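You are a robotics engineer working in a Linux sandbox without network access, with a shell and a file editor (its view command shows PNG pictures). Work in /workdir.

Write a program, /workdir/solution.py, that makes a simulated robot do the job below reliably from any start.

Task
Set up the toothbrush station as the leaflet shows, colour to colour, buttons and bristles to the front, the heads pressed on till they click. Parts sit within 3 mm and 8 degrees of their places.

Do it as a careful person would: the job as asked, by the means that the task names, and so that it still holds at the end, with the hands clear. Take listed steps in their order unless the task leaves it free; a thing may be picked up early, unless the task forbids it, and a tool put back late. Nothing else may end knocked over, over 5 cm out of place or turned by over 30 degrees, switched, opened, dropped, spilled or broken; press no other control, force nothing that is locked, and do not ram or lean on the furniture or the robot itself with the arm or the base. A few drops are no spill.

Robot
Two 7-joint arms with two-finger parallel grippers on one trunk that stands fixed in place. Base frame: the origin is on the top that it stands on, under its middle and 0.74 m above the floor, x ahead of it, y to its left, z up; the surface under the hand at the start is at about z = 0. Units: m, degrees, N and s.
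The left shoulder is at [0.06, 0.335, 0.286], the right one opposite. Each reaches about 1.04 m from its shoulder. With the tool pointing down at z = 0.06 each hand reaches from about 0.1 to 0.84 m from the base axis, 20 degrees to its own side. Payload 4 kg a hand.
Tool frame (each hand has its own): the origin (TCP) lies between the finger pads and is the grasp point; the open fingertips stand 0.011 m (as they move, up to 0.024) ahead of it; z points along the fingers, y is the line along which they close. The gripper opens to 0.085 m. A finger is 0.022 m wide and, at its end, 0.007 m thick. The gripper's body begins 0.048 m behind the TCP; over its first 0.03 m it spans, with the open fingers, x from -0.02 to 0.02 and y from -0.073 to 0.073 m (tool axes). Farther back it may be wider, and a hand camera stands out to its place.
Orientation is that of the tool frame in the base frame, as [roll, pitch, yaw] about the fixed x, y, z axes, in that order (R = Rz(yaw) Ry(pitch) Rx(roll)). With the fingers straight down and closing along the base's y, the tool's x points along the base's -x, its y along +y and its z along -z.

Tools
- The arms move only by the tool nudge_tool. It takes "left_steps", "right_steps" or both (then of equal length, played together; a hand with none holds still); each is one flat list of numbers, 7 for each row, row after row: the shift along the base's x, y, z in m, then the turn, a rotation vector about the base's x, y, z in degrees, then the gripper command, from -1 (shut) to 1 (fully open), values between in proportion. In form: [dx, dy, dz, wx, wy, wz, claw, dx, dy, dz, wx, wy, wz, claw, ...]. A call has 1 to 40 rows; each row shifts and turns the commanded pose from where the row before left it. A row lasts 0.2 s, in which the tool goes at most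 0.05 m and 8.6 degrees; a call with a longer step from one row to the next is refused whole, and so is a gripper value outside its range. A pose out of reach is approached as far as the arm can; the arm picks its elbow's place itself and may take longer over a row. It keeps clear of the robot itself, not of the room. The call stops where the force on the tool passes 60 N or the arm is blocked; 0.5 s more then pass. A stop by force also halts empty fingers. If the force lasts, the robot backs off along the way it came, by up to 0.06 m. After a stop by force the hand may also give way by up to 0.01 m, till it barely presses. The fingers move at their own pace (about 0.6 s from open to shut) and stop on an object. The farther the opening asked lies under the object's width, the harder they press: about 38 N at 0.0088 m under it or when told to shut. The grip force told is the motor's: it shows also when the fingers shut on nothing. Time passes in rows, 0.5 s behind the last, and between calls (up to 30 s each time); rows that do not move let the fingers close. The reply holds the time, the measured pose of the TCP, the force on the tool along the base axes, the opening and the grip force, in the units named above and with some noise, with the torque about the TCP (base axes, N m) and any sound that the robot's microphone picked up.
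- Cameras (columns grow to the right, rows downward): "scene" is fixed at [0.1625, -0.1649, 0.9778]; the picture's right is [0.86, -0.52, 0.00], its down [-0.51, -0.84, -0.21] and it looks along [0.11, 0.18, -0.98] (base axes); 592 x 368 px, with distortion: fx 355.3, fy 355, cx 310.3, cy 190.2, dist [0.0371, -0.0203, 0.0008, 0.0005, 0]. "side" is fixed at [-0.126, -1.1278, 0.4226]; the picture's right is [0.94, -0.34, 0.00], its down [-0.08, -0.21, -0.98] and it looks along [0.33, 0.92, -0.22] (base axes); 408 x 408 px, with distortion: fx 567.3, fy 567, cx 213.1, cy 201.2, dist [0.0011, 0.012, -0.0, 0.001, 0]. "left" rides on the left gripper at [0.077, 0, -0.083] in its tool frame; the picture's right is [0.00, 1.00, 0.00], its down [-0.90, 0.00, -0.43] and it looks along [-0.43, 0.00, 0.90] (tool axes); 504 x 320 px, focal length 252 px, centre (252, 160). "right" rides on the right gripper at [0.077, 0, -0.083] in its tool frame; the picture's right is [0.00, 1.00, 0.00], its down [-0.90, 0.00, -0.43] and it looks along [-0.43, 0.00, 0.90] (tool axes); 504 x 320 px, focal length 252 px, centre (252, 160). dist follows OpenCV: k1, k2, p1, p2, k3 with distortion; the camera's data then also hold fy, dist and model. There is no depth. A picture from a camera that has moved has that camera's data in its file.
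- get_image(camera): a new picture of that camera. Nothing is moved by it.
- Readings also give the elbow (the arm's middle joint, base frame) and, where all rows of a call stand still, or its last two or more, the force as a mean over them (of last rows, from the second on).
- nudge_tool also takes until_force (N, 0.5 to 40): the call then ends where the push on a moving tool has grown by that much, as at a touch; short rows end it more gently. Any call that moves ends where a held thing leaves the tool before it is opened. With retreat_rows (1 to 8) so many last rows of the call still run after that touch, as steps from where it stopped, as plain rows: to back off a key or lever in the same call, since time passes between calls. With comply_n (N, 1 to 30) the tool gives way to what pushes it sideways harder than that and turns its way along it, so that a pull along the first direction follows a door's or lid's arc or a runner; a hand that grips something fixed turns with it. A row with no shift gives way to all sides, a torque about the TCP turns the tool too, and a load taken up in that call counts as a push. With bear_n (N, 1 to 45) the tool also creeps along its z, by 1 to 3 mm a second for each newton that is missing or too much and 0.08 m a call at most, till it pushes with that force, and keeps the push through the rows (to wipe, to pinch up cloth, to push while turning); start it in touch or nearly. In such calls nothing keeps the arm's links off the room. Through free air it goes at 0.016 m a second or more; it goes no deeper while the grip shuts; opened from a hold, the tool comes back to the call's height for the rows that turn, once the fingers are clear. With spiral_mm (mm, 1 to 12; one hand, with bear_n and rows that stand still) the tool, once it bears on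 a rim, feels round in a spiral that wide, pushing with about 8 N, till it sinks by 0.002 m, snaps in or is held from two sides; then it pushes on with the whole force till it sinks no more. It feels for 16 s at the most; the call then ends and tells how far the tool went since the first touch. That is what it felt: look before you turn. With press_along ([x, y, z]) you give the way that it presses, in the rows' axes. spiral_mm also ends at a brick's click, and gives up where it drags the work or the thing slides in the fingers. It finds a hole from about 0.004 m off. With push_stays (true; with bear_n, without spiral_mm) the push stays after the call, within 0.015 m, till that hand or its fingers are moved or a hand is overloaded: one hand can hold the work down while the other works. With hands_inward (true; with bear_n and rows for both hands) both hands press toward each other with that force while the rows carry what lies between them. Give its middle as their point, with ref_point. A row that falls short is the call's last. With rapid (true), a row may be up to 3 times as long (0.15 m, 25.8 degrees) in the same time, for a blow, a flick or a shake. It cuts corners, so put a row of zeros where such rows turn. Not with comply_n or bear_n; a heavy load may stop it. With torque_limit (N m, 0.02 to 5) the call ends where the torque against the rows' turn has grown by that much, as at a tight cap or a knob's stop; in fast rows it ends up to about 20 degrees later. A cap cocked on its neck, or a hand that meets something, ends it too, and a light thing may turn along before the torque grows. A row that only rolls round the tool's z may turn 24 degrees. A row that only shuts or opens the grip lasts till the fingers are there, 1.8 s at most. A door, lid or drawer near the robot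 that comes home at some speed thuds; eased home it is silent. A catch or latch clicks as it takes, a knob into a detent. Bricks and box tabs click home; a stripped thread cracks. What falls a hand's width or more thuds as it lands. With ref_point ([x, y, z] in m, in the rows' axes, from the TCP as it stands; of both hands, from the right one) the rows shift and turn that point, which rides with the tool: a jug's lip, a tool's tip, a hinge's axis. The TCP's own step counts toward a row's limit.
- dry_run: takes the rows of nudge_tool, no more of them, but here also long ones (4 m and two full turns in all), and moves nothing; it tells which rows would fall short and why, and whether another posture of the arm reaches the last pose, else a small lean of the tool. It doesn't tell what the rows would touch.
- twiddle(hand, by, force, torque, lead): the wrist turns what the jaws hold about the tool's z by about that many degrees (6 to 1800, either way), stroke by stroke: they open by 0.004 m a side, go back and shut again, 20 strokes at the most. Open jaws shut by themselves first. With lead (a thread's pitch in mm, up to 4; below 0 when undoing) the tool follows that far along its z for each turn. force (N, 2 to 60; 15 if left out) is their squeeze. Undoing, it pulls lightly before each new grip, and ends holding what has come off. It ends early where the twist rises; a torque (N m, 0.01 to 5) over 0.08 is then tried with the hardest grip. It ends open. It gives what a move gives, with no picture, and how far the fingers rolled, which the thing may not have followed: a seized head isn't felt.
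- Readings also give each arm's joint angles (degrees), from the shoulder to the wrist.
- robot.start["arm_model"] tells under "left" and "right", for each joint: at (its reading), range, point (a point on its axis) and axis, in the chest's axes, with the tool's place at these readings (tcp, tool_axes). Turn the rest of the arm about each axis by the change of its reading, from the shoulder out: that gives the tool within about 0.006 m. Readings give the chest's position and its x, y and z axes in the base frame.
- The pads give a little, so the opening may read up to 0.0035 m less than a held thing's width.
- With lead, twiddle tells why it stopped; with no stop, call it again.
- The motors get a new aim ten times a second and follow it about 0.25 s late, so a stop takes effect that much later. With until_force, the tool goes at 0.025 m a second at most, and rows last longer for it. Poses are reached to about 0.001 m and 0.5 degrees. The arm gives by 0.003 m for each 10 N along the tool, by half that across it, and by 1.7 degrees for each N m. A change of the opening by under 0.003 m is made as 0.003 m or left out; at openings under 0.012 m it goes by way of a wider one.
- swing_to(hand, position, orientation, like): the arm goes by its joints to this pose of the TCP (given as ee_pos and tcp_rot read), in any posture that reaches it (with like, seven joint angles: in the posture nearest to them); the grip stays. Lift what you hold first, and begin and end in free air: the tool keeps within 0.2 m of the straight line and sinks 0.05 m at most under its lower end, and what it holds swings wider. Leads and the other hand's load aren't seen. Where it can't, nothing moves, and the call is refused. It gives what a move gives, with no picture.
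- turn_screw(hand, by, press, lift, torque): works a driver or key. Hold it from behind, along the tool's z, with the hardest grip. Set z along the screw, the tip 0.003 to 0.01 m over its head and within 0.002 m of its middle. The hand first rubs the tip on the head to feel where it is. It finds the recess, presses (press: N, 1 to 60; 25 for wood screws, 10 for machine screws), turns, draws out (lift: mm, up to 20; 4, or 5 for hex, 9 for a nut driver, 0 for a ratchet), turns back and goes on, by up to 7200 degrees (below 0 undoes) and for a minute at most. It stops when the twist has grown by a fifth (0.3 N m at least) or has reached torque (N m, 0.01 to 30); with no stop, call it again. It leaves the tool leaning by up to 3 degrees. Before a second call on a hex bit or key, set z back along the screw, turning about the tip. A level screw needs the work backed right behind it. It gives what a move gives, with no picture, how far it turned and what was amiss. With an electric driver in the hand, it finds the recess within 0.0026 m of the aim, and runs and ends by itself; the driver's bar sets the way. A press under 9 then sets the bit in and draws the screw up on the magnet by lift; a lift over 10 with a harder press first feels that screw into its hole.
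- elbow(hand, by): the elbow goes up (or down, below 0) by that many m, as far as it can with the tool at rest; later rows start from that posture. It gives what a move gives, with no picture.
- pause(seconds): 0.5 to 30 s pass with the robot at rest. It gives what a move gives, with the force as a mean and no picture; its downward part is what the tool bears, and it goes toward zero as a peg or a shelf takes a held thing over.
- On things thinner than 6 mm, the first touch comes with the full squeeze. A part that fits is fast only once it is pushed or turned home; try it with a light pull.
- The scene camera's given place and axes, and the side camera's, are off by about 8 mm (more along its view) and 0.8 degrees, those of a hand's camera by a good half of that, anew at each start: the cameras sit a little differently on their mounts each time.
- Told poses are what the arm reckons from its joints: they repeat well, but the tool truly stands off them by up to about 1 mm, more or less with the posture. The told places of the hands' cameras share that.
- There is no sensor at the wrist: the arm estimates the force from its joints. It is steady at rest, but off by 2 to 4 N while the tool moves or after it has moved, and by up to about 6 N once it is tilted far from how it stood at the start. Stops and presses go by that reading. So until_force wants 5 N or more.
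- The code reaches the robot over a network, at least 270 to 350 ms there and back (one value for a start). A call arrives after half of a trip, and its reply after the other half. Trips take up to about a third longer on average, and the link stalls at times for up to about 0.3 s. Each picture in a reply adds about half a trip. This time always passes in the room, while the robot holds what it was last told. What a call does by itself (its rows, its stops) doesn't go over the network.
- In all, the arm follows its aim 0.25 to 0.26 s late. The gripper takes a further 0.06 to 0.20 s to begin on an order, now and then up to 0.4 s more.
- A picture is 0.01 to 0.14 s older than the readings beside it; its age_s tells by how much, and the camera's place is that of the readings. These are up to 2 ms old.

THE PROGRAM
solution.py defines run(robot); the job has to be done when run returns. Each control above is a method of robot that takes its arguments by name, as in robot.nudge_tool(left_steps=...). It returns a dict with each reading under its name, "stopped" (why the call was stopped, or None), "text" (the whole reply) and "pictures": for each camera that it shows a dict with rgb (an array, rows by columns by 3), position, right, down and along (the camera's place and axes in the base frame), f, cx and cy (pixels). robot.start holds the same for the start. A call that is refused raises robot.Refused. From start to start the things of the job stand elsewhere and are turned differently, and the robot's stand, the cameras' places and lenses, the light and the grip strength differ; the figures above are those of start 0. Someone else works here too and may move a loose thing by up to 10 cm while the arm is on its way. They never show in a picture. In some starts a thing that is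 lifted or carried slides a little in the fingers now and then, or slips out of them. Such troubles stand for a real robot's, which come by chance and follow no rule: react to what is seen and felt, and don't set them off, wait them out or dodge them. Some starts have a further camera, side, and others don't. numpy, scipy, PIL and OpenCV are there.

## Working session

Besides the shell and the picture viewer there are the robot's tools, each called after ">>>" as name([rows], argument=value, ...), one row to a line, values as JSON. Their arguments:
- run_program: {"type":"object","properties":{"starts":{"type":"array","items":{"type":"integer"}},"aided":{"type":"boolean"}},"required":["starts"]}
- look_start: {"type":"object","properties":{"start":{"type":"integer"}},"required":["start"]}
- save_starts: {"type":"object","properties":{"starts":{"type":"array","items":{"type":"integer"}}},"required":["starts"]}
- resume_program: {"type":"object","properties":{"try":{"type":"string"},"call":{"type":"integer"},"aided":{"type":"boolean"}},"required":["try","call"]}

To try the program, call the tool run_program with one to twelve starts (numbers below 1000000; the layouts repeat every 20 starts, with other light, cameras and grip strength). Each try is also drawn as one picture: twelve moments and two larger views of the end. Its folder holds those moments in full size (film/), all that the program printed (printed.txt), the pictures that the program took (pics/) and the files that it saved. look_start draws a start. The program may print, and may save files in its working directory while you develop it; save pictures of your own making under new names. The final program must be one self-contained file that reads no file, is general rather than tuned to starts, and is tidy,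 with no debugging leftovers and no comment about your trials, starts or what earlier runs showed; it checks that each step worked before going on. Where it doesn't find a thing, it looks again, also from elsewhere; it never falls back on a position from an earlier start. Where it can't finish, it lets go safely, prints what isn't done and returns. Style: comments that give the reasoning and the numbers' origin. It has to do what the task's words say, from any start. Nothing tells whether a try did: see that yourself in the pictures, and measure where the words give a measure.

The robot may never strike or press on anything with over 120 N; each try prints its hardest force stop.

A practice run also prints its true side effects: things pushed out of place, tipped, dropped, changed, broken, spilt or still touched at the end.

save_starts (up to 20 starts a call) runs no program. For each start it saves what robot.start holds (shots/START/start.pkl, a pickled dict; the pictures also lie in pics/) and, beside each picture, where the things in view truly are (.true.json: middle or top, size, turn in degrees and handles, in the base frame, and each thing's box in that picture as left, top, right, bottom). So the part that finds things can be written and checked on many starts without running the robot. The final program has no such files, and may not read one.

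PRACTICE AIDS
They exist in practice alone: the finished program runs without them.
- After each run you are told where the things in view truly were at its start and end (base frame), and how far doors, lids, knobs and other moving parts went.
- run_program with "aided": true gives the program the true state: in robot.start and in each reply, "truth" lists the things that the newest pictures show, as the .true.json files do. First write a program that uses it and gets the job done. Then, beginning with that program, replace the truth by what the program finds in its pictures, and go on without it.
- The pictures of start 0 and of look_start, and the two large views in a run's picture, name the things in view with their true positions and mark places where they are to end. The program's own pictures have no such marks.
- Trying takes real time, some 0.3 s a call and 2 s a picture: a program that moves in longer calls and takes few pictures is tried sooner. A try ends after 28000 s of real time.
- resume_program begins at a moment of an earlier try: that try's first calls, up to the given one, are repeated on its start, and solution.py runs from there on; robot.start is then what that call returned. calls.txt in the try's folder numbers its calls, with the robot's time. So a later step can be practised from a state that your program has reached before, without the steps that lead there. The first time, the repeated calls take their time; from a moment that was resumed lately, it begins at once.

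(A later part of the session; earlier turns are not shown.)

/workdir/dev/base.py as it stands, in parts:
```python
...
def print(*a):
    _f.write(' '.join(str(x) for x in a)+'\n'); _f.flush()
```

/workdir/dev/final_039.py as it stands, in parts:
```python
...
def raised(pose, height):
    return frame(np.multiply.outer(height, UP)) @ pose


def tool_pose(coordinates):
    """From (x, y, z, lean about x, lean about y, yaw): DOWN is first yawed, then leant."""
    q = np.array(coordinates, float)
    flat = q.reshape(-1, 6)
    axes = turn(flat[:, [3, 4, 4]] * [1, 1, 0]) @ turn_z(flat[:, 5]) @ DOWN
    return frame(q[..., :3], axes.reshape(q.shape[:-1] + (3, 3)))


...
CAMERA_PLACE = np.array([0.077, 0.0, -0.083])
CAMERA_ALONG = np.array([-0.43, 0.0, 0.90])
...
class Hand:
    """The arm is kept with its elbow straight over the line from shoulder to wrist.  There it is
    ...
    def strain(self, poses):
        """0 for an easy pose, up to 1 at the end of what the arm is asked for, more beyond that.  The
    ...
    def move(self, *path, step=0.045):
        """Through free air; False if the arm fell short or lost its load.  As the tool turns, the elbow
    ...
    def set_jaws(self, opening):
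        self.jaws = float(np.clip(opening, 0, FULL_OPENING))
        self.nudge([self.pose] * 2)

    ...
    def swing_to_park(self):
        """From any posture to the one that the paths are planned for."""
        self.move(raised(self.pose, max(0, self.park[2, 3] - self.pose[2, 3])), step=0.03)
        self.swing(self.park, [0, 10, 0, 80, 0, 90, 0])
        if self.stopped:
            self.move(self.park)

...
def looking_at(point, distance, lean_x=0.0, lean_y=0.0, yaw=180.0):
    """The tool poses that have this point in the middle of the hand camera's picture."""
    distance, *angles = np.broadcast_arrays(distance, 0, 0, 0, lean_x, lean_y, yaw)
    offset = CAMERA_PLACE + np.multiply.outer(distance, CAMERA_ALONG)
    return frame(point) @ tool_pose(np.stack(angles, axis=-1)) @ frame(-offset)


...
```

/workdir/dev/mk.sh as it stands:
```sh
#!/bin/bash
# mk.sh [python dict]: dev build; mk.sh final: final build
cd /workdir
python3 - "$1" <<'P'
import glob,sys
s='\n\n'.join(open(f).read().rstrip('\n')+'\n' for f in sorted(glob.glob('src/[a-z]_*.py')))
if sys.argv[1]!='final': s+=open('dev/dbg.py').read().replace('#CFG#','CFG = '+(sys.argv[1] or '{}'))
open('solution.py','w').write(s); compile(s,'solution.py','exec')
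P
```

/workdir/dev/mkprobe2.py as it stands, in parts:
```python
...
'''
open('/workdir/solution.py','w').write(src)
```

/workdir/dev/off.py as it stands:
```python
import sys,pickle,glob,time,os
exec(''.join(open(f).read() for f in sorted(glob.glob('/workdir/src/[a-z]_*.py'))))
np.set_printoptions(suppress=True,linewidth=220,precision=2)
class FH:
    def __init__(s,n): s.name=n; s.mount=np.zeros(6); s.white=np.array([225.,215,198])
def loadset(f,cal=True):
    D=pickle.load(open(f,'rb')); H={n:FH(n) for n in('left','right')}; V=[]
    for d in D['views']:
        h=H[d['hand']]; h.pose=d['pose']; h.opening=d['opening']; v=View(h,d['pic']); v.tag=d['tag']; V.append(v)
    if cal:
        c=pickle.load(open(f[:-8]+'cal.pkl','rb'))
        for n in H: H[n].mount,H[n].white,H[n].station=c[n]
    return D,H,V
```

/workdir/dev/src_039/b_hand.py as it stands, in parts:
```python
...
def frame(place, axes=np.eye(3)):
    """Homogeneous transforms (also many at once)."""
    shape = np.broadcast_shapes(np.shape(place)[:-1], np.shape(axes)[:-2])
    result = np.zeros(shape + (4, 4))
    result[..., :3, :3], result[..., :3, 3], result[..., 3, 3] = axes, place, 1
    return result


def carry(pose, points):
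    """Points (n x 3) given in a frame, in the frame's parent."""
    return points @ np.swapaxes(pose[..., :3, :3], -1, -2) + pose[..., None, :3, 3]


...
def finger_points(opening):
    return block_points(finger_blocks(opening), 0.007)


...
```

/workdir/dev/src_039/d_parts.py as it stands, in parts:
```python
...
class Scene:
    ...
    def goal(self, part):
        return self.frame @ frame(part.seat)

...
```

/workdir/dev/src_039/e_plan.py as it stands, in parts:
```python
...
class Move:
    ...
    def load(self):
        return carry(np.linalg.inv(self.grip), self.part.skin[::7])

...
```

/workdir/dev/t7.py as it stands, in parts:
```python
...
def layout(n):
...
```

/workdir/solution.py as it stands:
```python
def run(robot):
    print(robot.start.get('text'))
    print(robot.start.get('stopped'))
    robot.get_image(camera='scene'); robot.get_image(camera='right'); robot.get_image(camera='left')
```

>>> resume_program(try="041_start1088", call=338, aided=true)

```text
start 1088: the program ran to its end; ended at 878 s after 3 calls; force stops 0; side effects: brushes pink head is still touched; picture: runs/042_start1088/film.png
truly, at the start (base frame, m): blue brush handle middle [0.37, 0.14, 0.084], turned -90.0 degrees; blue brush ring middle [0.195, 0.284, 0.014], turned 14.0 degrees; orange brush handle middle [0.37, 0.27, 0.084], turned -90.0 degrees; orange brush ring middle [0.187, 0.032, 0.014], turned -7.0 degrees; pink brush handle middle [0.37, 0.205, 0.084], turned -90.0 degrees; pink brush ring middle [0.211, 0.151, 0.014], turned 102.0 degrees; sand timer middle [0.122, -0.015, 0.012], turned 86.0 degrees; sonic brush head middle [0.362, -0.185, 0.044], turned -90.0 degrees; sonic brush head middle [0.362, -0.245, 0.044],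 turned -90.0 degrees; sonic brush head middle [0.362, -0.305, 0.044], turned -90.0 degrees; toothbrush leaflet middle [0.573, -0.041, 0.133], turned -92.0 degrees; toothbrush station middle [0.3, -0.02, 0.021], turned -90.0 degrees; green work board middle [0.31, -0.02, 0.012], turned -90.0 degrees
truly, at the end (base frame, m): blue brush handle middle [0.301, 0.048, 0.092], turned -90.0 degrees; blue brush ring middle [0.301, 0.048, 0.148], turned 12.0 degrees; orange brush handle middle [0.3, -0.004, 0.092], turned -91.0 degrees; orange brush ring middle [0.3, -0.004, 0.147], turned -7.0 degrees; pink brush handle middle [0.3, -0.056, 0.092], turned -90.0 degrees; pink brush ring middle [0.3, -0.056, 0.147], turned 102.0 degrees; sand timer middle [0.122, -0.015, 0.012], turned 86.0 degrees; sonic brush head middle [0.298, -0.056, 0.187], turned -91.0 degrees; sonic brush head middle [0.297, -0.004, 0.187], turned -90.0 degrees; sonic brush head middle [0.368, -0.028, 0.217], turned -91.0 degrees; toothbrush station middle [0.3, -0.02, 0.021], turned -90.0 degrees; green work board middle [0.31, -0.02, 0.012], turned -90.0 degrees; toothbrush leaflet middle [0.573, -0.041, 0.133], turned -92.0 degrees
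clock: 876.2
left_ee_pos: [0.4403, 0.3583, 0.3594]
left_tcp_rot: [-179.9, 0.3, 0.1]
left_force: [0.5, 1.1, 1.0]
left_moment: [-0.24, 0.01, 0.02]
left_opening: 0.0281
left_finger_force: 0.0
left_joint angles: [12.1, 9.5, 20.1, 86.8, -3.1, 84.6, 8.0]
left_elbow: [0.1311, 0.3211, 0.7]
right_ee_pos: [0.3705, -0.0276, 0.256]
right_tcp_rot: [-179.8, 0.3, -0.1]
right_force: [3.2, -1.9, 1.5]
right_moment: [0.43, 0.36, 0.11]
right_opening: 0.0112
right_finger_force: 36.5
right_joint angles: [175.4, -44.3, 94.1, 93.6, 44.1, 84.4, -85.1]
right_elbow: [0.3498, -0.3409, 0.591]
right hand out of reach, approached as far as the arm can: row 28 (row 28: joint 1 at its end (1 is at the shoulder); short by 0.017 m and 0.0 degrees)
right joints allow a turn about the tool's z of: [90.0, -260.0]
chest position: [-0.0, -0.0001, 0.2857]
chest axes: [[1.0, 0.0, 0.0], [0.0, 1.0, 0.0], [0.0, 0.0, 1.0]]
None
```

```bash
cd /workdir && awk '$1>=245 && $1<=262' runs/041_start1095/calls.txt | tr '\n' ';'; echo; grep -c get_image runs/041_start1095/calls.txt; grep get_image runs/041_start1095/calls.txt | tail -13 | tr '\n' ';'; ls runs/041_start1095/pics/*.png | tail -13 | xargs -n1 basename | tr '\n' ' '
```

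```text
245 632.8 s nudge_tool;246 633.2 s get_image;247 634.7 s nudge_tool;248 637.4 s nudge_tool;249 642.1 s nudge_tool;250 643.4 s nudge_tool;251 644.9 s nudge_tool;252 649.4 s nudge_tool;253 651.2 s nudge_tool;254 651.5 s get_image;255 658.2 s nudge_tool;256 659.4 s nudge_tool;257 659.8 s get_image;258 665.5 s nudge_tool;259 667.8 s nudge_tool;260 668.1 s get_image;261 671.6 s nudge_tool;262 673.8 s nudge_tool;
70
241 618.9 s get_image;246 633.2 s get_image;254 651.5 s get_image;257 659.8 s get_image;260 668.1 s get_image;265 678.1 s get_image;268 684.9 s get_image;273 705.1 s get_image;277 714.8 s get_image;284 728.5 s get_image;287 735.4 s get_image;290 742.9 s get_image;294 750.4 s get_image;281_right.png 286_right.png 295_right.png 298_right.png 301_right.png 307_right.png 310_right.png 315_left.png 320_left.png 327_left.png 330_left.png 333_left.png 337_left.png 
```

>>> resume_program(try="041_start1095", call=261, aided=true)

```text
start 1095: the program ran to its end; ended at 673 s after 3 calls; force stops 0; side effects: brushes blue head is still touched; picture: runs/043_start1095/film.png
truly, at the start (base frame, m): blue brush handle middle [0.42, 0.14, 0.084], turned -90.0 degrees; blue brush ring middle [0.216, 0.347, 0.005], turned 117.0 degrees; orange brush handle middle [0.42, 0.27, 0.084], turned -90.0 degrees; orange brush ring middle [0.236, 0.237, 0.014], turned -105.0 degrees; pink brush handle middle [0.42, 0.205, 0.084], turned -90.0 degrees; pink brush ring middle [0.221, 0.277, 0.014], turned 43.0 degrees; sand timer middle [0.248, 0.004, 0.047], turned -44.0 degrees; sonic brush head middle [0.412, -0.185, 0.044], turned -90.0 degrees; sonic brush head middle [0.412, -0.245, 0.044], turned -90.0 degrees; sonic brush head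 middle [0.412, -0.305, 0.044], turned -90.0 degrees; toothbrush station middle [0.35, -0.02, 0.021], turned -90.0 degrees; green work board middle [0.36, -0.02, 0.012], turned -90.0 degrees; toothbrush leaflet middle [0.626, 0.019, 0.133], turned -87.0 degrees
truly, at the end (base frame, m): blue brush handle middle [0.35, 0.048, 0.092], turned -90.0 degrees; blue brush ring middle [0.35, 0.048, 0.147], turned 116.0 degrees; orange brush handle middle [0.35, -0.004, 0.092], turned -91.0 degrees; orange brush ring middle [0.351, -0.004, 0.147], turned -104.0 degrees; pink brush handle middle [0.35, -0.055, 0.092], turned -90.0 degrees; pink brush ring middle [0.351, -0.056, 0.147], turned 58.0 degrees; sand timer middle [0.248, 0.004, 0.047], turned -44.0 degrees; sonic brush head middle [0.347, -0.055, 0.187], turned -90.0 degrees; sonic brush head middle [0.347, -0.004, 0.187], turned -90.0 degrees; sonic brush head middle [0.348, 0.048, 0.187], turned -90.0 degrees; toothbrush station middle [0.35, -0.02, 0.021], turned -90.0 degrees; green work board middle [0.36, -0.02, 0.012], turned -90.0 degrees; toothbrush leaflet middle [0.626, 0.019, 0.133], turned -87.0 degrees
clock: 671.6
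left_ee_pos: [0.4398, 0.3586, 0.3597]
left_tcp_rot: [180.0, 0.1, -0.1]
left_force: [0.0, 0.3, -1.2]
left_moment: [0.08, 0.06, -0.2]
left_opening: 0.0276
left_finger_force: 0.0
left_joint angles: [-14.8, 9.9, -12.6, 86.1, 2.2, 84.3, 2.2]
left_elbow: [0.127, 0.3541, 0.7012]
right_ee_pos: [0.2519, 0.0021, 0.0988]
right_tcp_rot: [-179.5, 14.6, -59.9]
right_force: [0.5, -1.5, 0.6]
right_moment: [0.15, -0.09, 0.07]
right_opening: 0.0416
right_finger_force: 0.0
right_joint angles: [51.2, 25.6, 3.2, 122.5, -31.0, 30.4, -81.7]
right_elbow: [0.178, -0.1909, 0.6651]
right joints allow a turn about the tool's z of: [130.0, -360.0]
chest position: [-0.0, 0.0002, 0.2857]
chest axes: [[1.0, 0.0, 0.0], [0.0, 1.0, 0.0], [0.0, 0.0, 1.0]]
stopped in row 10 (right hand): the force on the tool changed by as much as was asked; the commanded pose now lies on the row's line, as far along as the tool got
stopped in row 10 (right hand): the force on the tool changed by as much as was asked; the commanded pose now lies on the row's line, as far along as the tool got
```

```bash
cd /workdir && dev/mk.sh final && md5sum solution.py && ls runs/043*/ runs/043*/pics
```

```text
3babab1a911576bea49e85ba7ce9b2f8  solution.py
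runs/043_start1095/:
calls.txt
film
film.png
pics
printed.txt
solution.py

runs/043_start1095/pics:
304_scene.json
304_scene.png
305_right.json
305_right.png
306_left.json
306_left.png
```

```bash
cd /workdir && cat > dev/t53.py <<'E'
exec(open('/workdir/dev/t7.py').read().split("if __name__")[0])
sc=layout(15)
for p in sc.parts[:9]: p.pose=sc.goal(p)
T=frame([0.2519, 0.0021, 0.0988],Rotation.from_euler('xyz',[-179.5, 14.6, -59.9],degrees=True).as_matrix())
for p in sc.heads:
    L=carry(np.linalg.inv(T)@p.pose,p.skin); d=np.linalg.norm(L[:,None]-BODY_POINTS[None],axis=2); i,j=np.unravel_index(d.argmin(),d.shape)
    print(p.name,p.pose[:3,3],'nearest',d.min().round(4),L[i].round(4),BODY_POINTS[j].round(4),'range',L.min(0).round(3),L.max(0).round(3))
    top=L[carry(p.pose,p.skin)[:,2]>.2205]; print('  top',top.min(0).round(4),top.max(0).round(4))
E
OMP_NUM_THREADS=1 python3 dev/t53.py; python3 - <<'E'
import cv2,numpy as np
a=cv2.imread('/workdir/runs/043_start1095/pics/304_scene.png'); print(a.shape)
b=cv2.imread('/workdir/runs/043_start1095/pics/305_right.png'); c=cv2.imread('/workdir/runs/043_start1095/pics/306_left.png')
a=cv2.resize(a,None,fx=2,fy=2,interpolation=cv2.INTER_CUBIC); bc=np.hstack([b,c]); bc=cv2.resize(bc,(a.shape[1],int(bc.shape[0]*a.shape[1]/bc.shape[1])))
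cv2.imwrite('/workdir/dev/m.png',np.vstack([a,bc]))
E
```

```text
head for the pink handle [ 0.35 -0.06  0.19] nearest 0.0263 [ 0.07 -0.04 -0.12] [ 0.06 -0.02 -0.11] range [ 0.06 -0.06 -0.14] [ 0.09 -0.04 -0.07]
  top [ 0.06 -0.06 -0.14] [ 0.07 -0.04 -0.14]
head for the orange handle [ 0.35 -0.    0.19] nearest 0.0304 [ 0.02 -0.07 -0.13] [ 0.01 -0.04 -0.13] range [ 0.01 -0.09 -0.13] [ 0.05 -0.07 -0.06]
  top [ 0.01 -0.09 -0.13] [ 0.03 -0.07 -0.13]
head for the blue handle [0.35 0.05 0.19] nearest 0.0559 [-0.02 -0.1  -0.1 ] [-0.01 -0.04 -0.09] range [-0.03 -0.12 -0.12] [ 0.   -0.1  -0.05]
  top [-0.03 -0.11 -0.12] [-0.02 -0.1  -0.12]
(368, 592, 3)
```

View /workdir/dev/m.png

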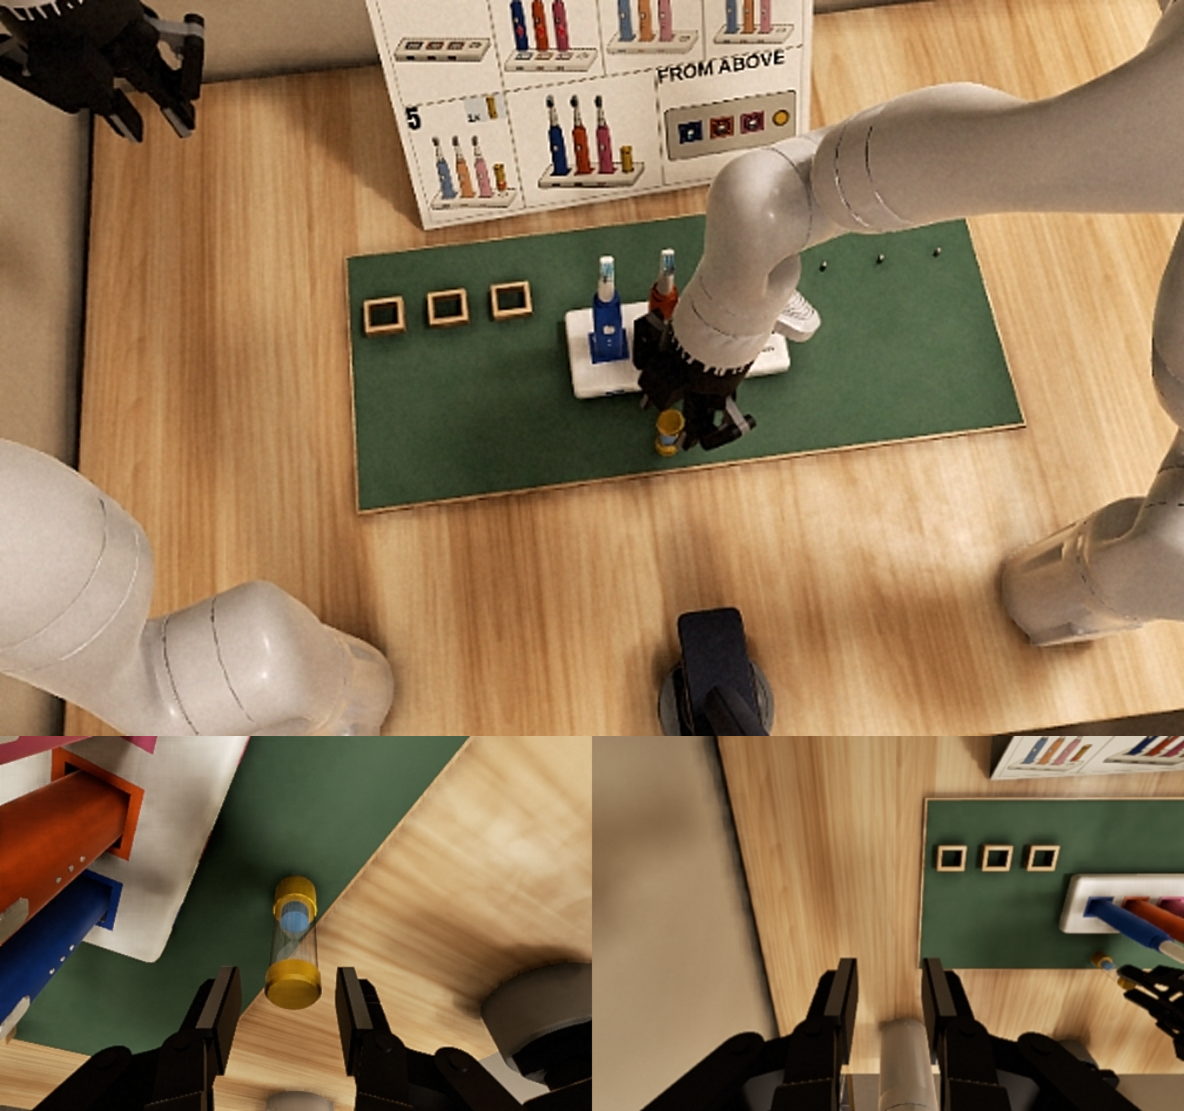

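```bash
cd /workdir && sed -n 1,75p src/c_view.py && python3 - <<'E'
s=open('/workdir/dev/final_039.py').read()
s=s[:s.index('def run(robot):')]+'''
def run(robot):
    import pickle
    L,R=Hand(robot,'left'),Hand(robot,'right'); out=[]
    L.swing_to_park(); R.swing_to_park()
    R.move(tool_pose([0.40,-0.12,0.30,0,0,180]))
    R.set_jaws(0.04)
    print(R.pose.round(3))
    ok=False
    for lean in (-60,-50,-40):
        for yaw in (90,270):
            p=looking_at([0.40,-0.12,0.42],0.30,lean_x=lean,yaw=yaw)
            print(lean,yaw,p[:3,3].round(3),(p@np.r_[CAMERA_PLACE,1]).round(3),p[:3,:3]@CAMERA_ALONG,L.strain(p))
            if not ok and L.strain(p)<1 and abs((p[:3,:3]@CAMERA_ALONG)[2])<0.3: ok=True; best=p
    if not ok: return
    print(L.move(raised(L.pose,0.03),best),L.pose.round(3))
    for yaw in (180,135,90,45,135,225,270,315):
        R.move(tool_pose([0.40,-0.12,0.30,0,0,yaw]))
        pic=robot.get_image(camera='left')['pictures']['left']
        out.append((R.pose,R.opening,pic))
    pickle.dump(out,open('grip.pkl','wb'))
'''
open('/workdir/solution.py','w').write(s)
E
```

```text
# ---------------------------------------------------------------------------------------------
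# Pictures
# ---------------------------------------------------------------------------------------------
def chroma(rgb, white):
    """log(R/G) and log(G/B) against white, which shade hardly changes.  The cameras bleach
    highlights, which the inner logarithm undoes; the 12 calms the noise in the dark."""
    level = np.log(-np.log(1 - np.minimum(rgb * white[1] / white + 12, 270) / 280))
    return level[..., :2] - level[..., 1:]


def colour_evidence(rgb, white, colour):
    """How surely each pixel has this colour, from 0 to 1.  The chromas are: board (-0.3, 0.3),
    wood (0.1, 0.2) to (0.45, 0.6), blue (-0.6, -0.85), pink (0.9, -0.3), orange (1.05, 1.0),
    yellow (0.3, 1.6), bristles and sand (-0.35, -0.2).  Each ramp is centred about halfway to the
    neighbouring colour."""
    if colour == 'hole':  # darker than its neighbourhood
        level = rgb.max(axis=2) + 5
        brightest = cv2.GaussianBlur(cv2.dilate(level, np.ones((13, 13))), (0, 0), 2)
        return 1 - cv2.GaussianBlur(level, (0, 0), 1) / brightest
    red, warm = np.moveaxis(chroma(rgb, white), -1, 0)
    if colour == 'blue':
        return ramp(-warm, 0.15, 0.55) * ramp(-red, -0.3, -0.1)
    if colour == 'pink':
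        return ramp(red - warm, 0.2, 0.8) * ramp(red, 0.15, 0.4) * ramp(-warm, -0.3, -0.1)
    if colour == 'orange':
        return ramp(red, 0.48, 0.8) * ramp(warm, 0.2, 0.45) * ramp(red - 0.45 * warm, 0, 0.25)
    if colour == 'yellow':
        return ramp(warm - red, 0.25, 0.55) * ramp(warm, 0.65, 1.0)
    # A head's colours are common ones, so they count only where they stand out from their surroundings.
    # A median over twice a head's width keeps the borders between large areas and wipes out all that is slim.
    around = cv2.medianBlur(rgb.astype(np.uint8), 45).astype(np.float32)
    tint = np.linalg.norm(chroma(rgb, white) - chroma(around, white), axis=-1)
    brighter = (rgb[..., 1] + 12) / (around[..., 1] + 12)
    odd = ramp(np.hypot(tint, 0.4 * np.log(brighter)), 0.08, 0.25)
    if colour == 'cyan':
        cyan = ramp(-red, 0.05, 0.2) * ramp(-warm, -0.12, 0.02) * ramp(warm, -0.6, -0.4)
        lit = ramp(rgb[..., 1] / white[1], 0.12, 0.25)
        return cyan * odd * lit * ramp(-rgb[..., 0], -225, -205)  # overexposed white looks cool, too
    # The stem is 'pale': in shade it takes on the wood's tint, but it is neither green nor gaudy.
    pale = ramp(np.hypot(red + 0.31, warm - 0.29), 0.12, 0.26) * ramp(-np.hypot(red - 0.05, warm - 0.1), -0.6, -0.45)
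    pale *= ramp(rgb[..., 1], 12, 28) * ramp(brighter, 0.36, 0.6)  # its dark shadow has no colour either
    return cv2.morphologyEx((pale * odd).astype(np.float32), cv2.MORPH_OPEN, np.ones((3, 3)))


class View:
    """A picture of a hand camera.  What is hidden, or black in shade, counts as unknown (NaN)."""

    def __init__(self, hand, picture):
        self.hand, self.tool, self.opening = hand, hand.pose, hand.opening
        self.rgb = cv2.GaussianBlur(np.asarray(picture['rgb'], np.float32), (0, 0), 0.6)
        axes = np.array([picture['right'], picture['down'], picture['along']]).T
        self.told = frame(picture['position'], Rotation.from_matrix(axes).as_matrix())
        self.focal = picture['f']
        self.centre = np.array([picture['cx'], picture['cy']]) - 0.5

    def camera(self, mount=None):
        mount = self.hand.mount if mount is None else mount
        return self.told @ frame(mount[:3], turn(np.degrees(mount[3:])))

    @property
    def eye(self):
        return self.camera()[:3, 3]

    def pixels(self, local):
        return local[..., :2] / np.maximum(local[..., 2:], 1e-3) * self.focal + self.centre

    def project(self, points, mount=None):
        camera = self.camera(mount)
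        return self.pixels((points - camera[:3, 3]) @ camera[:3, :3])

    def rays(self, pixels):
        return np.c_[(pixels - self.centre) / self.focal, np.ones(len(pixels))] @ self.camera()[:3, :3].T

    def hidden(self, solids, margin=2):
        """The pixels behind the fingers and behind these convex sets of points."""
```

>>> run_program(starts=[1], aided=true)

```text
start 1: the program ran to its end; ended at 62 s after 29 calls; force stops 0; side effects: none; picture: runs/044_start1/film.png
truly, at the start (base frame, m): blue brush handle middle [0.42, 0.19, 0.084], turned -90.0 degrees; blue brush ring middle [0.201, 0.287, 0.005], turned -110.0 degrees; orange brush handle middle [0.42, 0.32, 0.084], turned -90.0 degrees; orange brush ring middle [0.242, 0.192, 0.014], turned 153.0 degrees; pink brush handle middle [0.42, 0.255, 0.084], turned -90.0 degrees; pink brush ring middle [0.199, 0.186, 0.005], turned 22.0 degrees; sand timer middle [0.243, -0.257, 0.047], turned -36.0 degrees; sonic brush head middle [0.412, -0.135, 0.044], turned -90.0 degrees; sonic brush head middle [0.412, -0.195, 0.044], turned -90.0 degrees; sonic brush head middle [0.412, -0.255, 0.044], turned -90.0 degrees; toothbrush station middle [0.35, 0.03, 0.021], turned -90.0 degrees; green work board middle [0.36, 0.03, 0.012], turned -90.0 degrees; toothbrush leaflet middle [0.631, 0.096, 0.133], turned -86.0 degrees
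truly, at the end (base frame, m): blue brush handle middle [0.42, 0.19, 0.084], turned -90.0 degrees; blue brush ring middle [0.201, 0.287, 0.005], turned -110.0 degrees; orange brush handle middle [0.42, 0.32, 0.084], turned -90.0 degrees; orange brush ring middle [0.242, 0.192, 0.014], turned 153.0 degrees; pink brush handle middle [0.42, 0.255, 0.084], turned -90.0 degrees; pink brush ring middle [0.199, 0.186, 0.005], turned 22.0 degrees; sand timer middle [0.243, -0.257, 0.047], turned -36.0 degrees; sonic brush head middle [0.412, -0.135, 0.044], turned -90.0 degrees; sonic brush head middle [0.412, -0.195, 0.044], turned -90.0 degrees; sonic brush head middle [0.412, -0.255, 0.044], turned -90.0 degrees; toothbrush station middle [0.35, 0.03, 0.021], turned -90.0 degrees; green work board middle [0.36, 0.03, 0.012], turned -90.0 degrees; toothbrush leaflet middle [0.631, 0.096, 0.133], turned -86.0 degrees
[[ 1.    -0.002  0.     0.401]
 [-0.002 -1.     0.002 -0.12 ]
 [ 0.    -0.002 -1.     0.3  ]
 [ 0.     0.     0.     1.   ]]
-60 90 [0.4   0.016 0.559] [0.4   0.049 0.667 1.   ] [ 9.54791801e-17 -5.64422863e-01 -8.22390924e-01] 0.27479428578759735
-60 270 [0.4   0.068 0.468] [0.4   0.178 0.443 1.   ] [-9.54791801e-17 -9.94422863e-01 -7.76090764e-02] 0.3353790346782563
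-50 90 [ 0.4  -0.01  0.58] [0.4   0.004 0.692 1.   ] [ 9.54791801e-17 -4.13041327e-01 -9.07907959e-01] 0.12450912738032376
-50 270 [0.4   0.057 0.5  ] [0.4   0.17  0.495 1.   ] [-9.54791801e-17 -9.65838671e-01 -2.49109738e-01] 0.2879855435731212
-40 90 [ 0.4   -0.04   0.597] [ 0.4   -0.045  0.71   1.   ] [ 9.54791801e-17 -2.49109738e-01 -9.65838671e-01] 0.16894333281020302
-40 270 [0.4  0.04 0.53] [0.4   0.152 0.544 1.   ] [-9.54791801e-17 -9.07907959e-01 -4.13041327e-01] 0.16878129443567852
True [[ 0.     1.     0.002  0.4  ]
 [ 0.498  0.002 -0.867  0.068]
 [-0.867  0.001 -0.498  0.468]
 [ 0.     0.     0.     1.   ]]
```

```bash
cd /workdir && dev/mk.sh final && md5sum solution.py; ls runs/044*
```

```text
3babab1a911576bea49e85ba7ce9b2f8  solution.py
calls.txt
film
film.png
grip.pkl
pics
printed.txt
solution.py
```

```bash
cd /workdir && cat > dev/t54.py <<'E'
exec(open('/workdir/dev/off.py').read())
D=pickle.load(open('/workdir/runs/044_start1/grip.pkl','rb')); ims=[]
for T,op,pic in [D[i] for i in map(int,sys.argv[1:])]:
    ax=np.array([pic['right'],pic['down'],pic['along']]).T; P=np.array(pic['position'])
    im=cv2.resize(np.ascontiguousarray(np.array(pic['rgb'])[...,::-1]),None,fx=3,fy=3,interpolation=cv2.INTER_CUBIC)
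    im=(255*(im/255.)**.6).astype(np.uint8)
    for pts,c in ((BODY_POINTS,(0,0,255)),(finger_points(round(op,3)),(0,255,0))):
        l=(carry(T,pts)-P)@ax; uv=(l[:,:2]/l[:,2:]*pic['f']+[pic['cx'],pic['cy']])*3
        for u,v in uv: cv2.circle(im,(int(u),int(v)),1,c,-1)
    ims.append(cv2.rotate(im[:,400:1112],cv2.ROTATE_180) if pic['down'][2]>0 else im[:,400:1112])
cv2.imwrite('/workdir/dev/m.png',np.hstack(ims))
E
python3 dev/t54.py 0 2 6
```

```text
(no output)
```

View /workdir/dev/m.png

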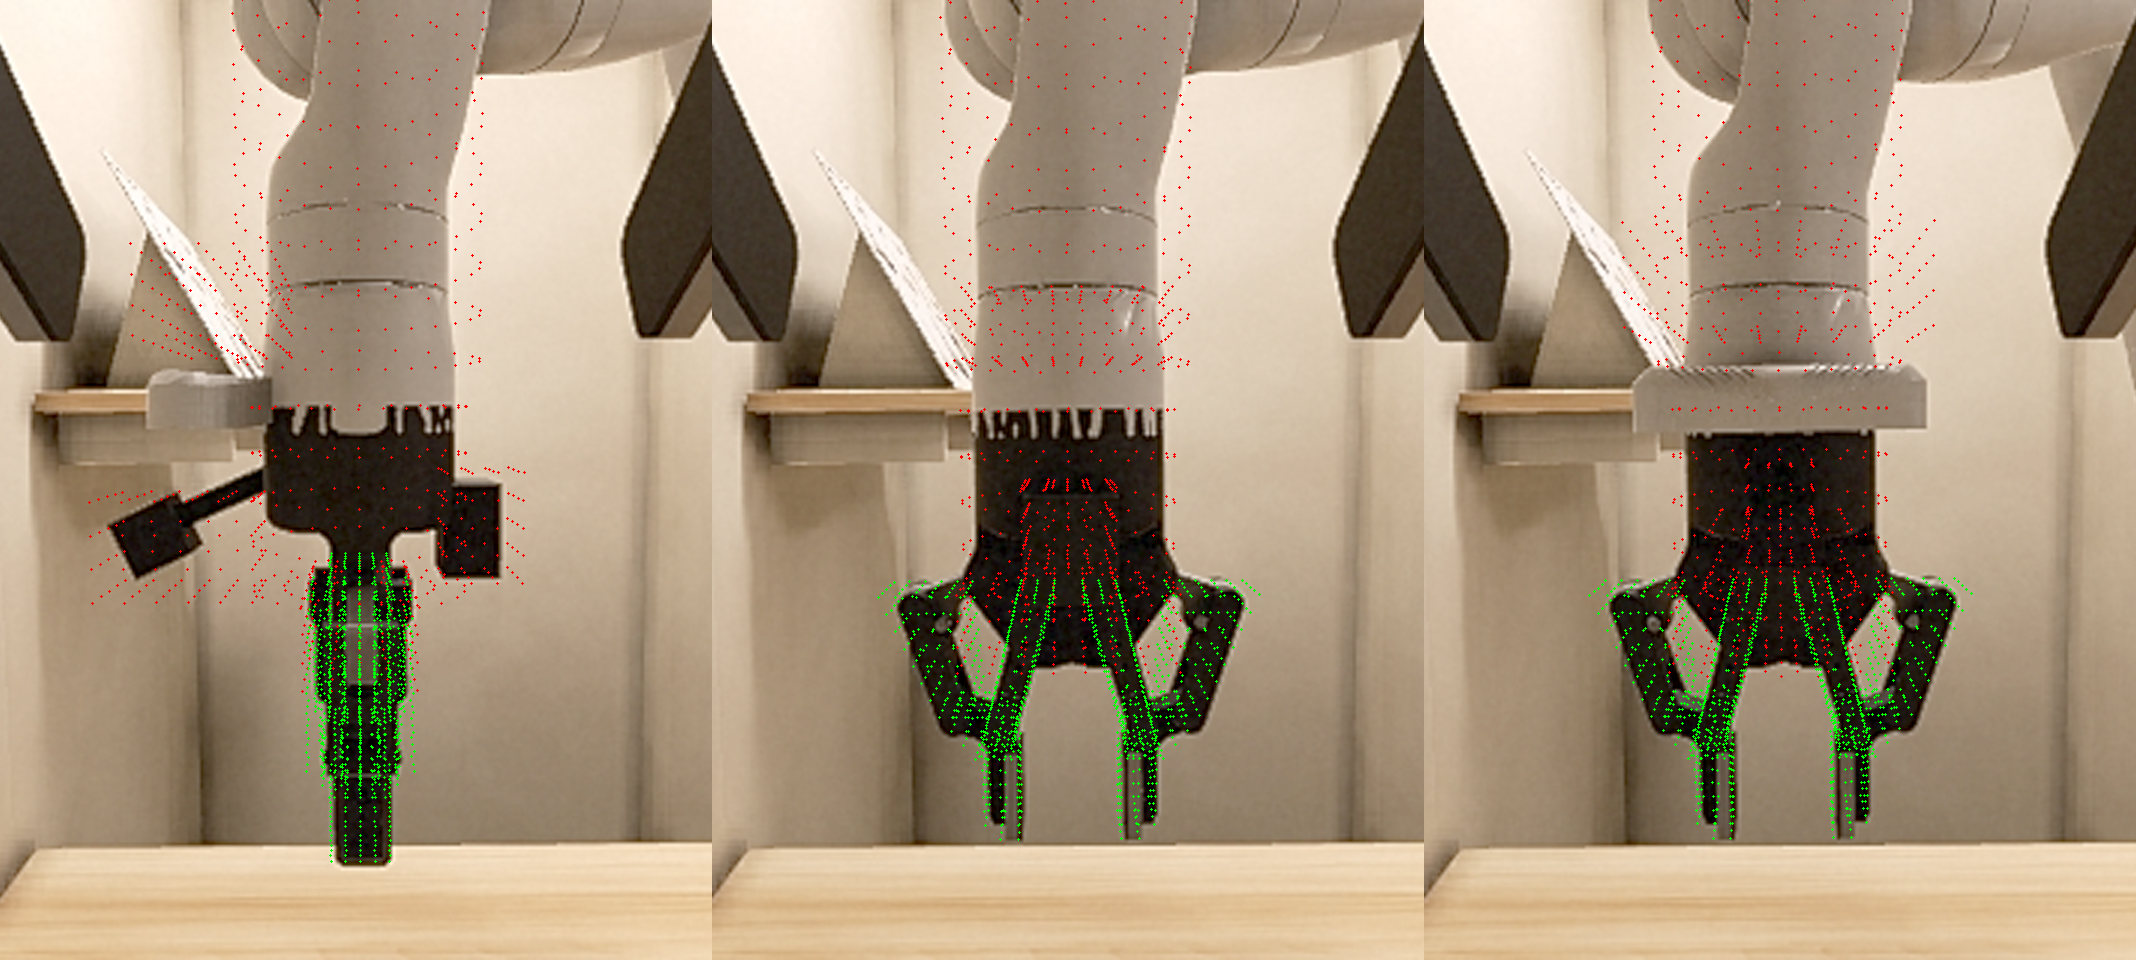

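```bash
cd /workdir && cat > dev/t55.py <<'E'
exec(open('/workdir/dev/off.py').read())
D=pickle.load(open('/workdir/runs/044_start1/grip.pkl','rb'))
def back(i,uv,axis,val):
    T,op,pic=D[i]; ax=np.array([pic['right'],pic['down'],pic['along']]).T; P=np.array(pic['position']); u,v=uv
    if pic['down'][2]>0: u,v=712-u,960-v
    u+=400; r=ax@np.r_[(np.array([u,v])/3-[pic['cx'],pic['cy']])/pic['f'],1]; Ti=np.linalg.inv(T); P=Ti[:3,:3]@P+Ti[:3,3]; r=Ti[:3,:3]@r
    return (1000*(P+r*(val-P[axis])/r[axis])).round(1), (1000*P).round()
for y in (-.046,0): print('side',y,[back(0,uv,1,y)[0] for uv in ((147,428),(147,375),(265,428))])
print('front',[back(6,uv,0,.066)[0] for uv in ((209,428),(503,428),(230,367),(485,367))])
print('cam',[back(0,uv,1,-.018)[0] for uv in ((107,527),(137,579),(202,548),(180,494))],'plug',[back(0,uv,1,-.012)[0] for uv in ((500,485),(500,577))],'body',[back(0,uv,1,0)[0] for uv in ((267,520),(455,470),(300,532))])
print(back(0,(0,0),1,0)[1])
E
python3 dev/t55.py
```

```text
side -0.046 [array([  70.8,  -46. , -139.5]), array([  70.3,  -46. , -157.1]), array([  31.4,  -46. , -139.4])]
side 0 [array([  83.5,    0. , -139.2]), array([  83. ,    0. , -159.9]), array([  37.,    0., -139.])]
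front [array([  66. ,   45. , -140.6]), array([  66. ,  -45.2, -140. ]), array([  66. ,   38.2, -159.1]), array([  66. ,  -39.5, -158.6])]
cam [array([  94.4,  -18. , -102.4]), array([ 83.7, -18. , -82.7]), array([ 59. , -18. , -94.4]), array([  66.8,  -18. , -114.7])] plug [array([ -53.5,  -12. , -117.2]), array([-53.9, -12. , -81.8])] body [array([  36.7,    0. , -102.5]), array([ -37.9,    0. , -122.2]), array([ 23.6,   0. , -97.7])]
[   1. -299. -142.]
```

```bash
cd /workdir && cat > solution.py <<'E'
def run(robot):
    print([l for l in robot.start.get('text').splitlines() if l.startswith('right')])
E
```

```text
(no output)
```

>>> resume_program(try="041_start1088", call=333, aided=true)

```text
start 1088: the program ran to its end; ended at 863 s after 0 calls; force stops 0; side effects: none; picture: runs/045_start1088/film.png
truly, at the start (base frame, m): blue brush handle middle [0.37, 0.14, 0.084], turned -90.0 degrees; blue brush ring middle [0.195, 0.284, 0.014], turned 14.0 degrees; orange brush handle middle [0.37, 0.27, 0.084], turned -90.0 degrees; orange brush ring middle [0.187, 0.032, 0.014], turned -7.0 degrees; pink brush handle middle [0.37, 0.205, 0.084], turned -90.0 degrees; pink brush ring middle [0.211, 0.151, 0.014], turned 102.0 degrees; sand timer middle [0.122, -0.015, 0.012], turned 86.0 degrees; sonic brush head middle [0.362, -0.185, 0.044], turned -90.0 degrees; sonic brush head middle [0.362, -0.245, 0.044], turned -90.0 degrees; sonic brush head middle [0.362, -0.305, 0.044], turned -90.0 degrees; toothbrush leaflet middle [0.573, -0.041, 0.133], turned -92.0 degrees; toothbrush station middle [0.3, -0.02, 0.021], turned -90.0 degrees; green work board middle [0.31, -0.02, 0.012], turned -90.0 degrees
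truly, at the end (base frame, m): blue brush handle middle [0.301, 0.048, 0.092], turned -90.0 degrees; blue brush ring middle [0.301, 0.048, 0.148], turned 12.0 degrees; orange brush handle middle [0.3, -0.004, 0.092], turned -91.0 degrees; orange brush ring middle [0.3, -0.004, 0.147], turned -7.0 degrees; pink brush handle middle [0.3, -0.056, 0.092], turned -90.0 degrees; pink brush ring middle [0.3, -0.056, 0.147], turned 102.0 degrees; sand timer middle [0.122, -0.015, 0.012], turned 86.0 degrees; sonic brush head middle [0.298, -0.056, 0.187], turned -91.0 degrees; sonic brush head middle [0.297, -0.004, 0.187], turned -90.0 degrees; sonic brush head middle [0.362, -0.305, 0.044], turned -90.0 degrees; toothbrush station middle [0.3, -0.02, 0.021], turned -90.0 degrees; green work board middle [0.31, -0.02, 0.012], turned -90.0 degrees; toothbrush leaflet middle [0.573, -0.041, 0.133], turned -92.0 degrees
['right_ee_pos: [0.3647, -0.3065, 0.1212]', 'right_tcp_rot: [-180.0, -0.2, 0.8]', 'right_force: [1.7, 0.1, 2.8]', 'right_moment: [0.02, 0.26, 0.16]', 'right_opening: 0.0288', 'right_finger_force: 0.2', 'right_joint angles: [137.2, -26.5, 122.7, 129.2, 34.9, 41.1, -38.4]', 'right_elbow: [0.2038, -0.4429, 0.665]', "right joints allow a turn about the tool's z of: [170.0, -270.0]"]
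```

```bash
cd /workdir && dev/mk.sh final && md5sum solution.py
```

```text
3babab1a911576bea49e85ba7ce9b2f8  solution.py
```

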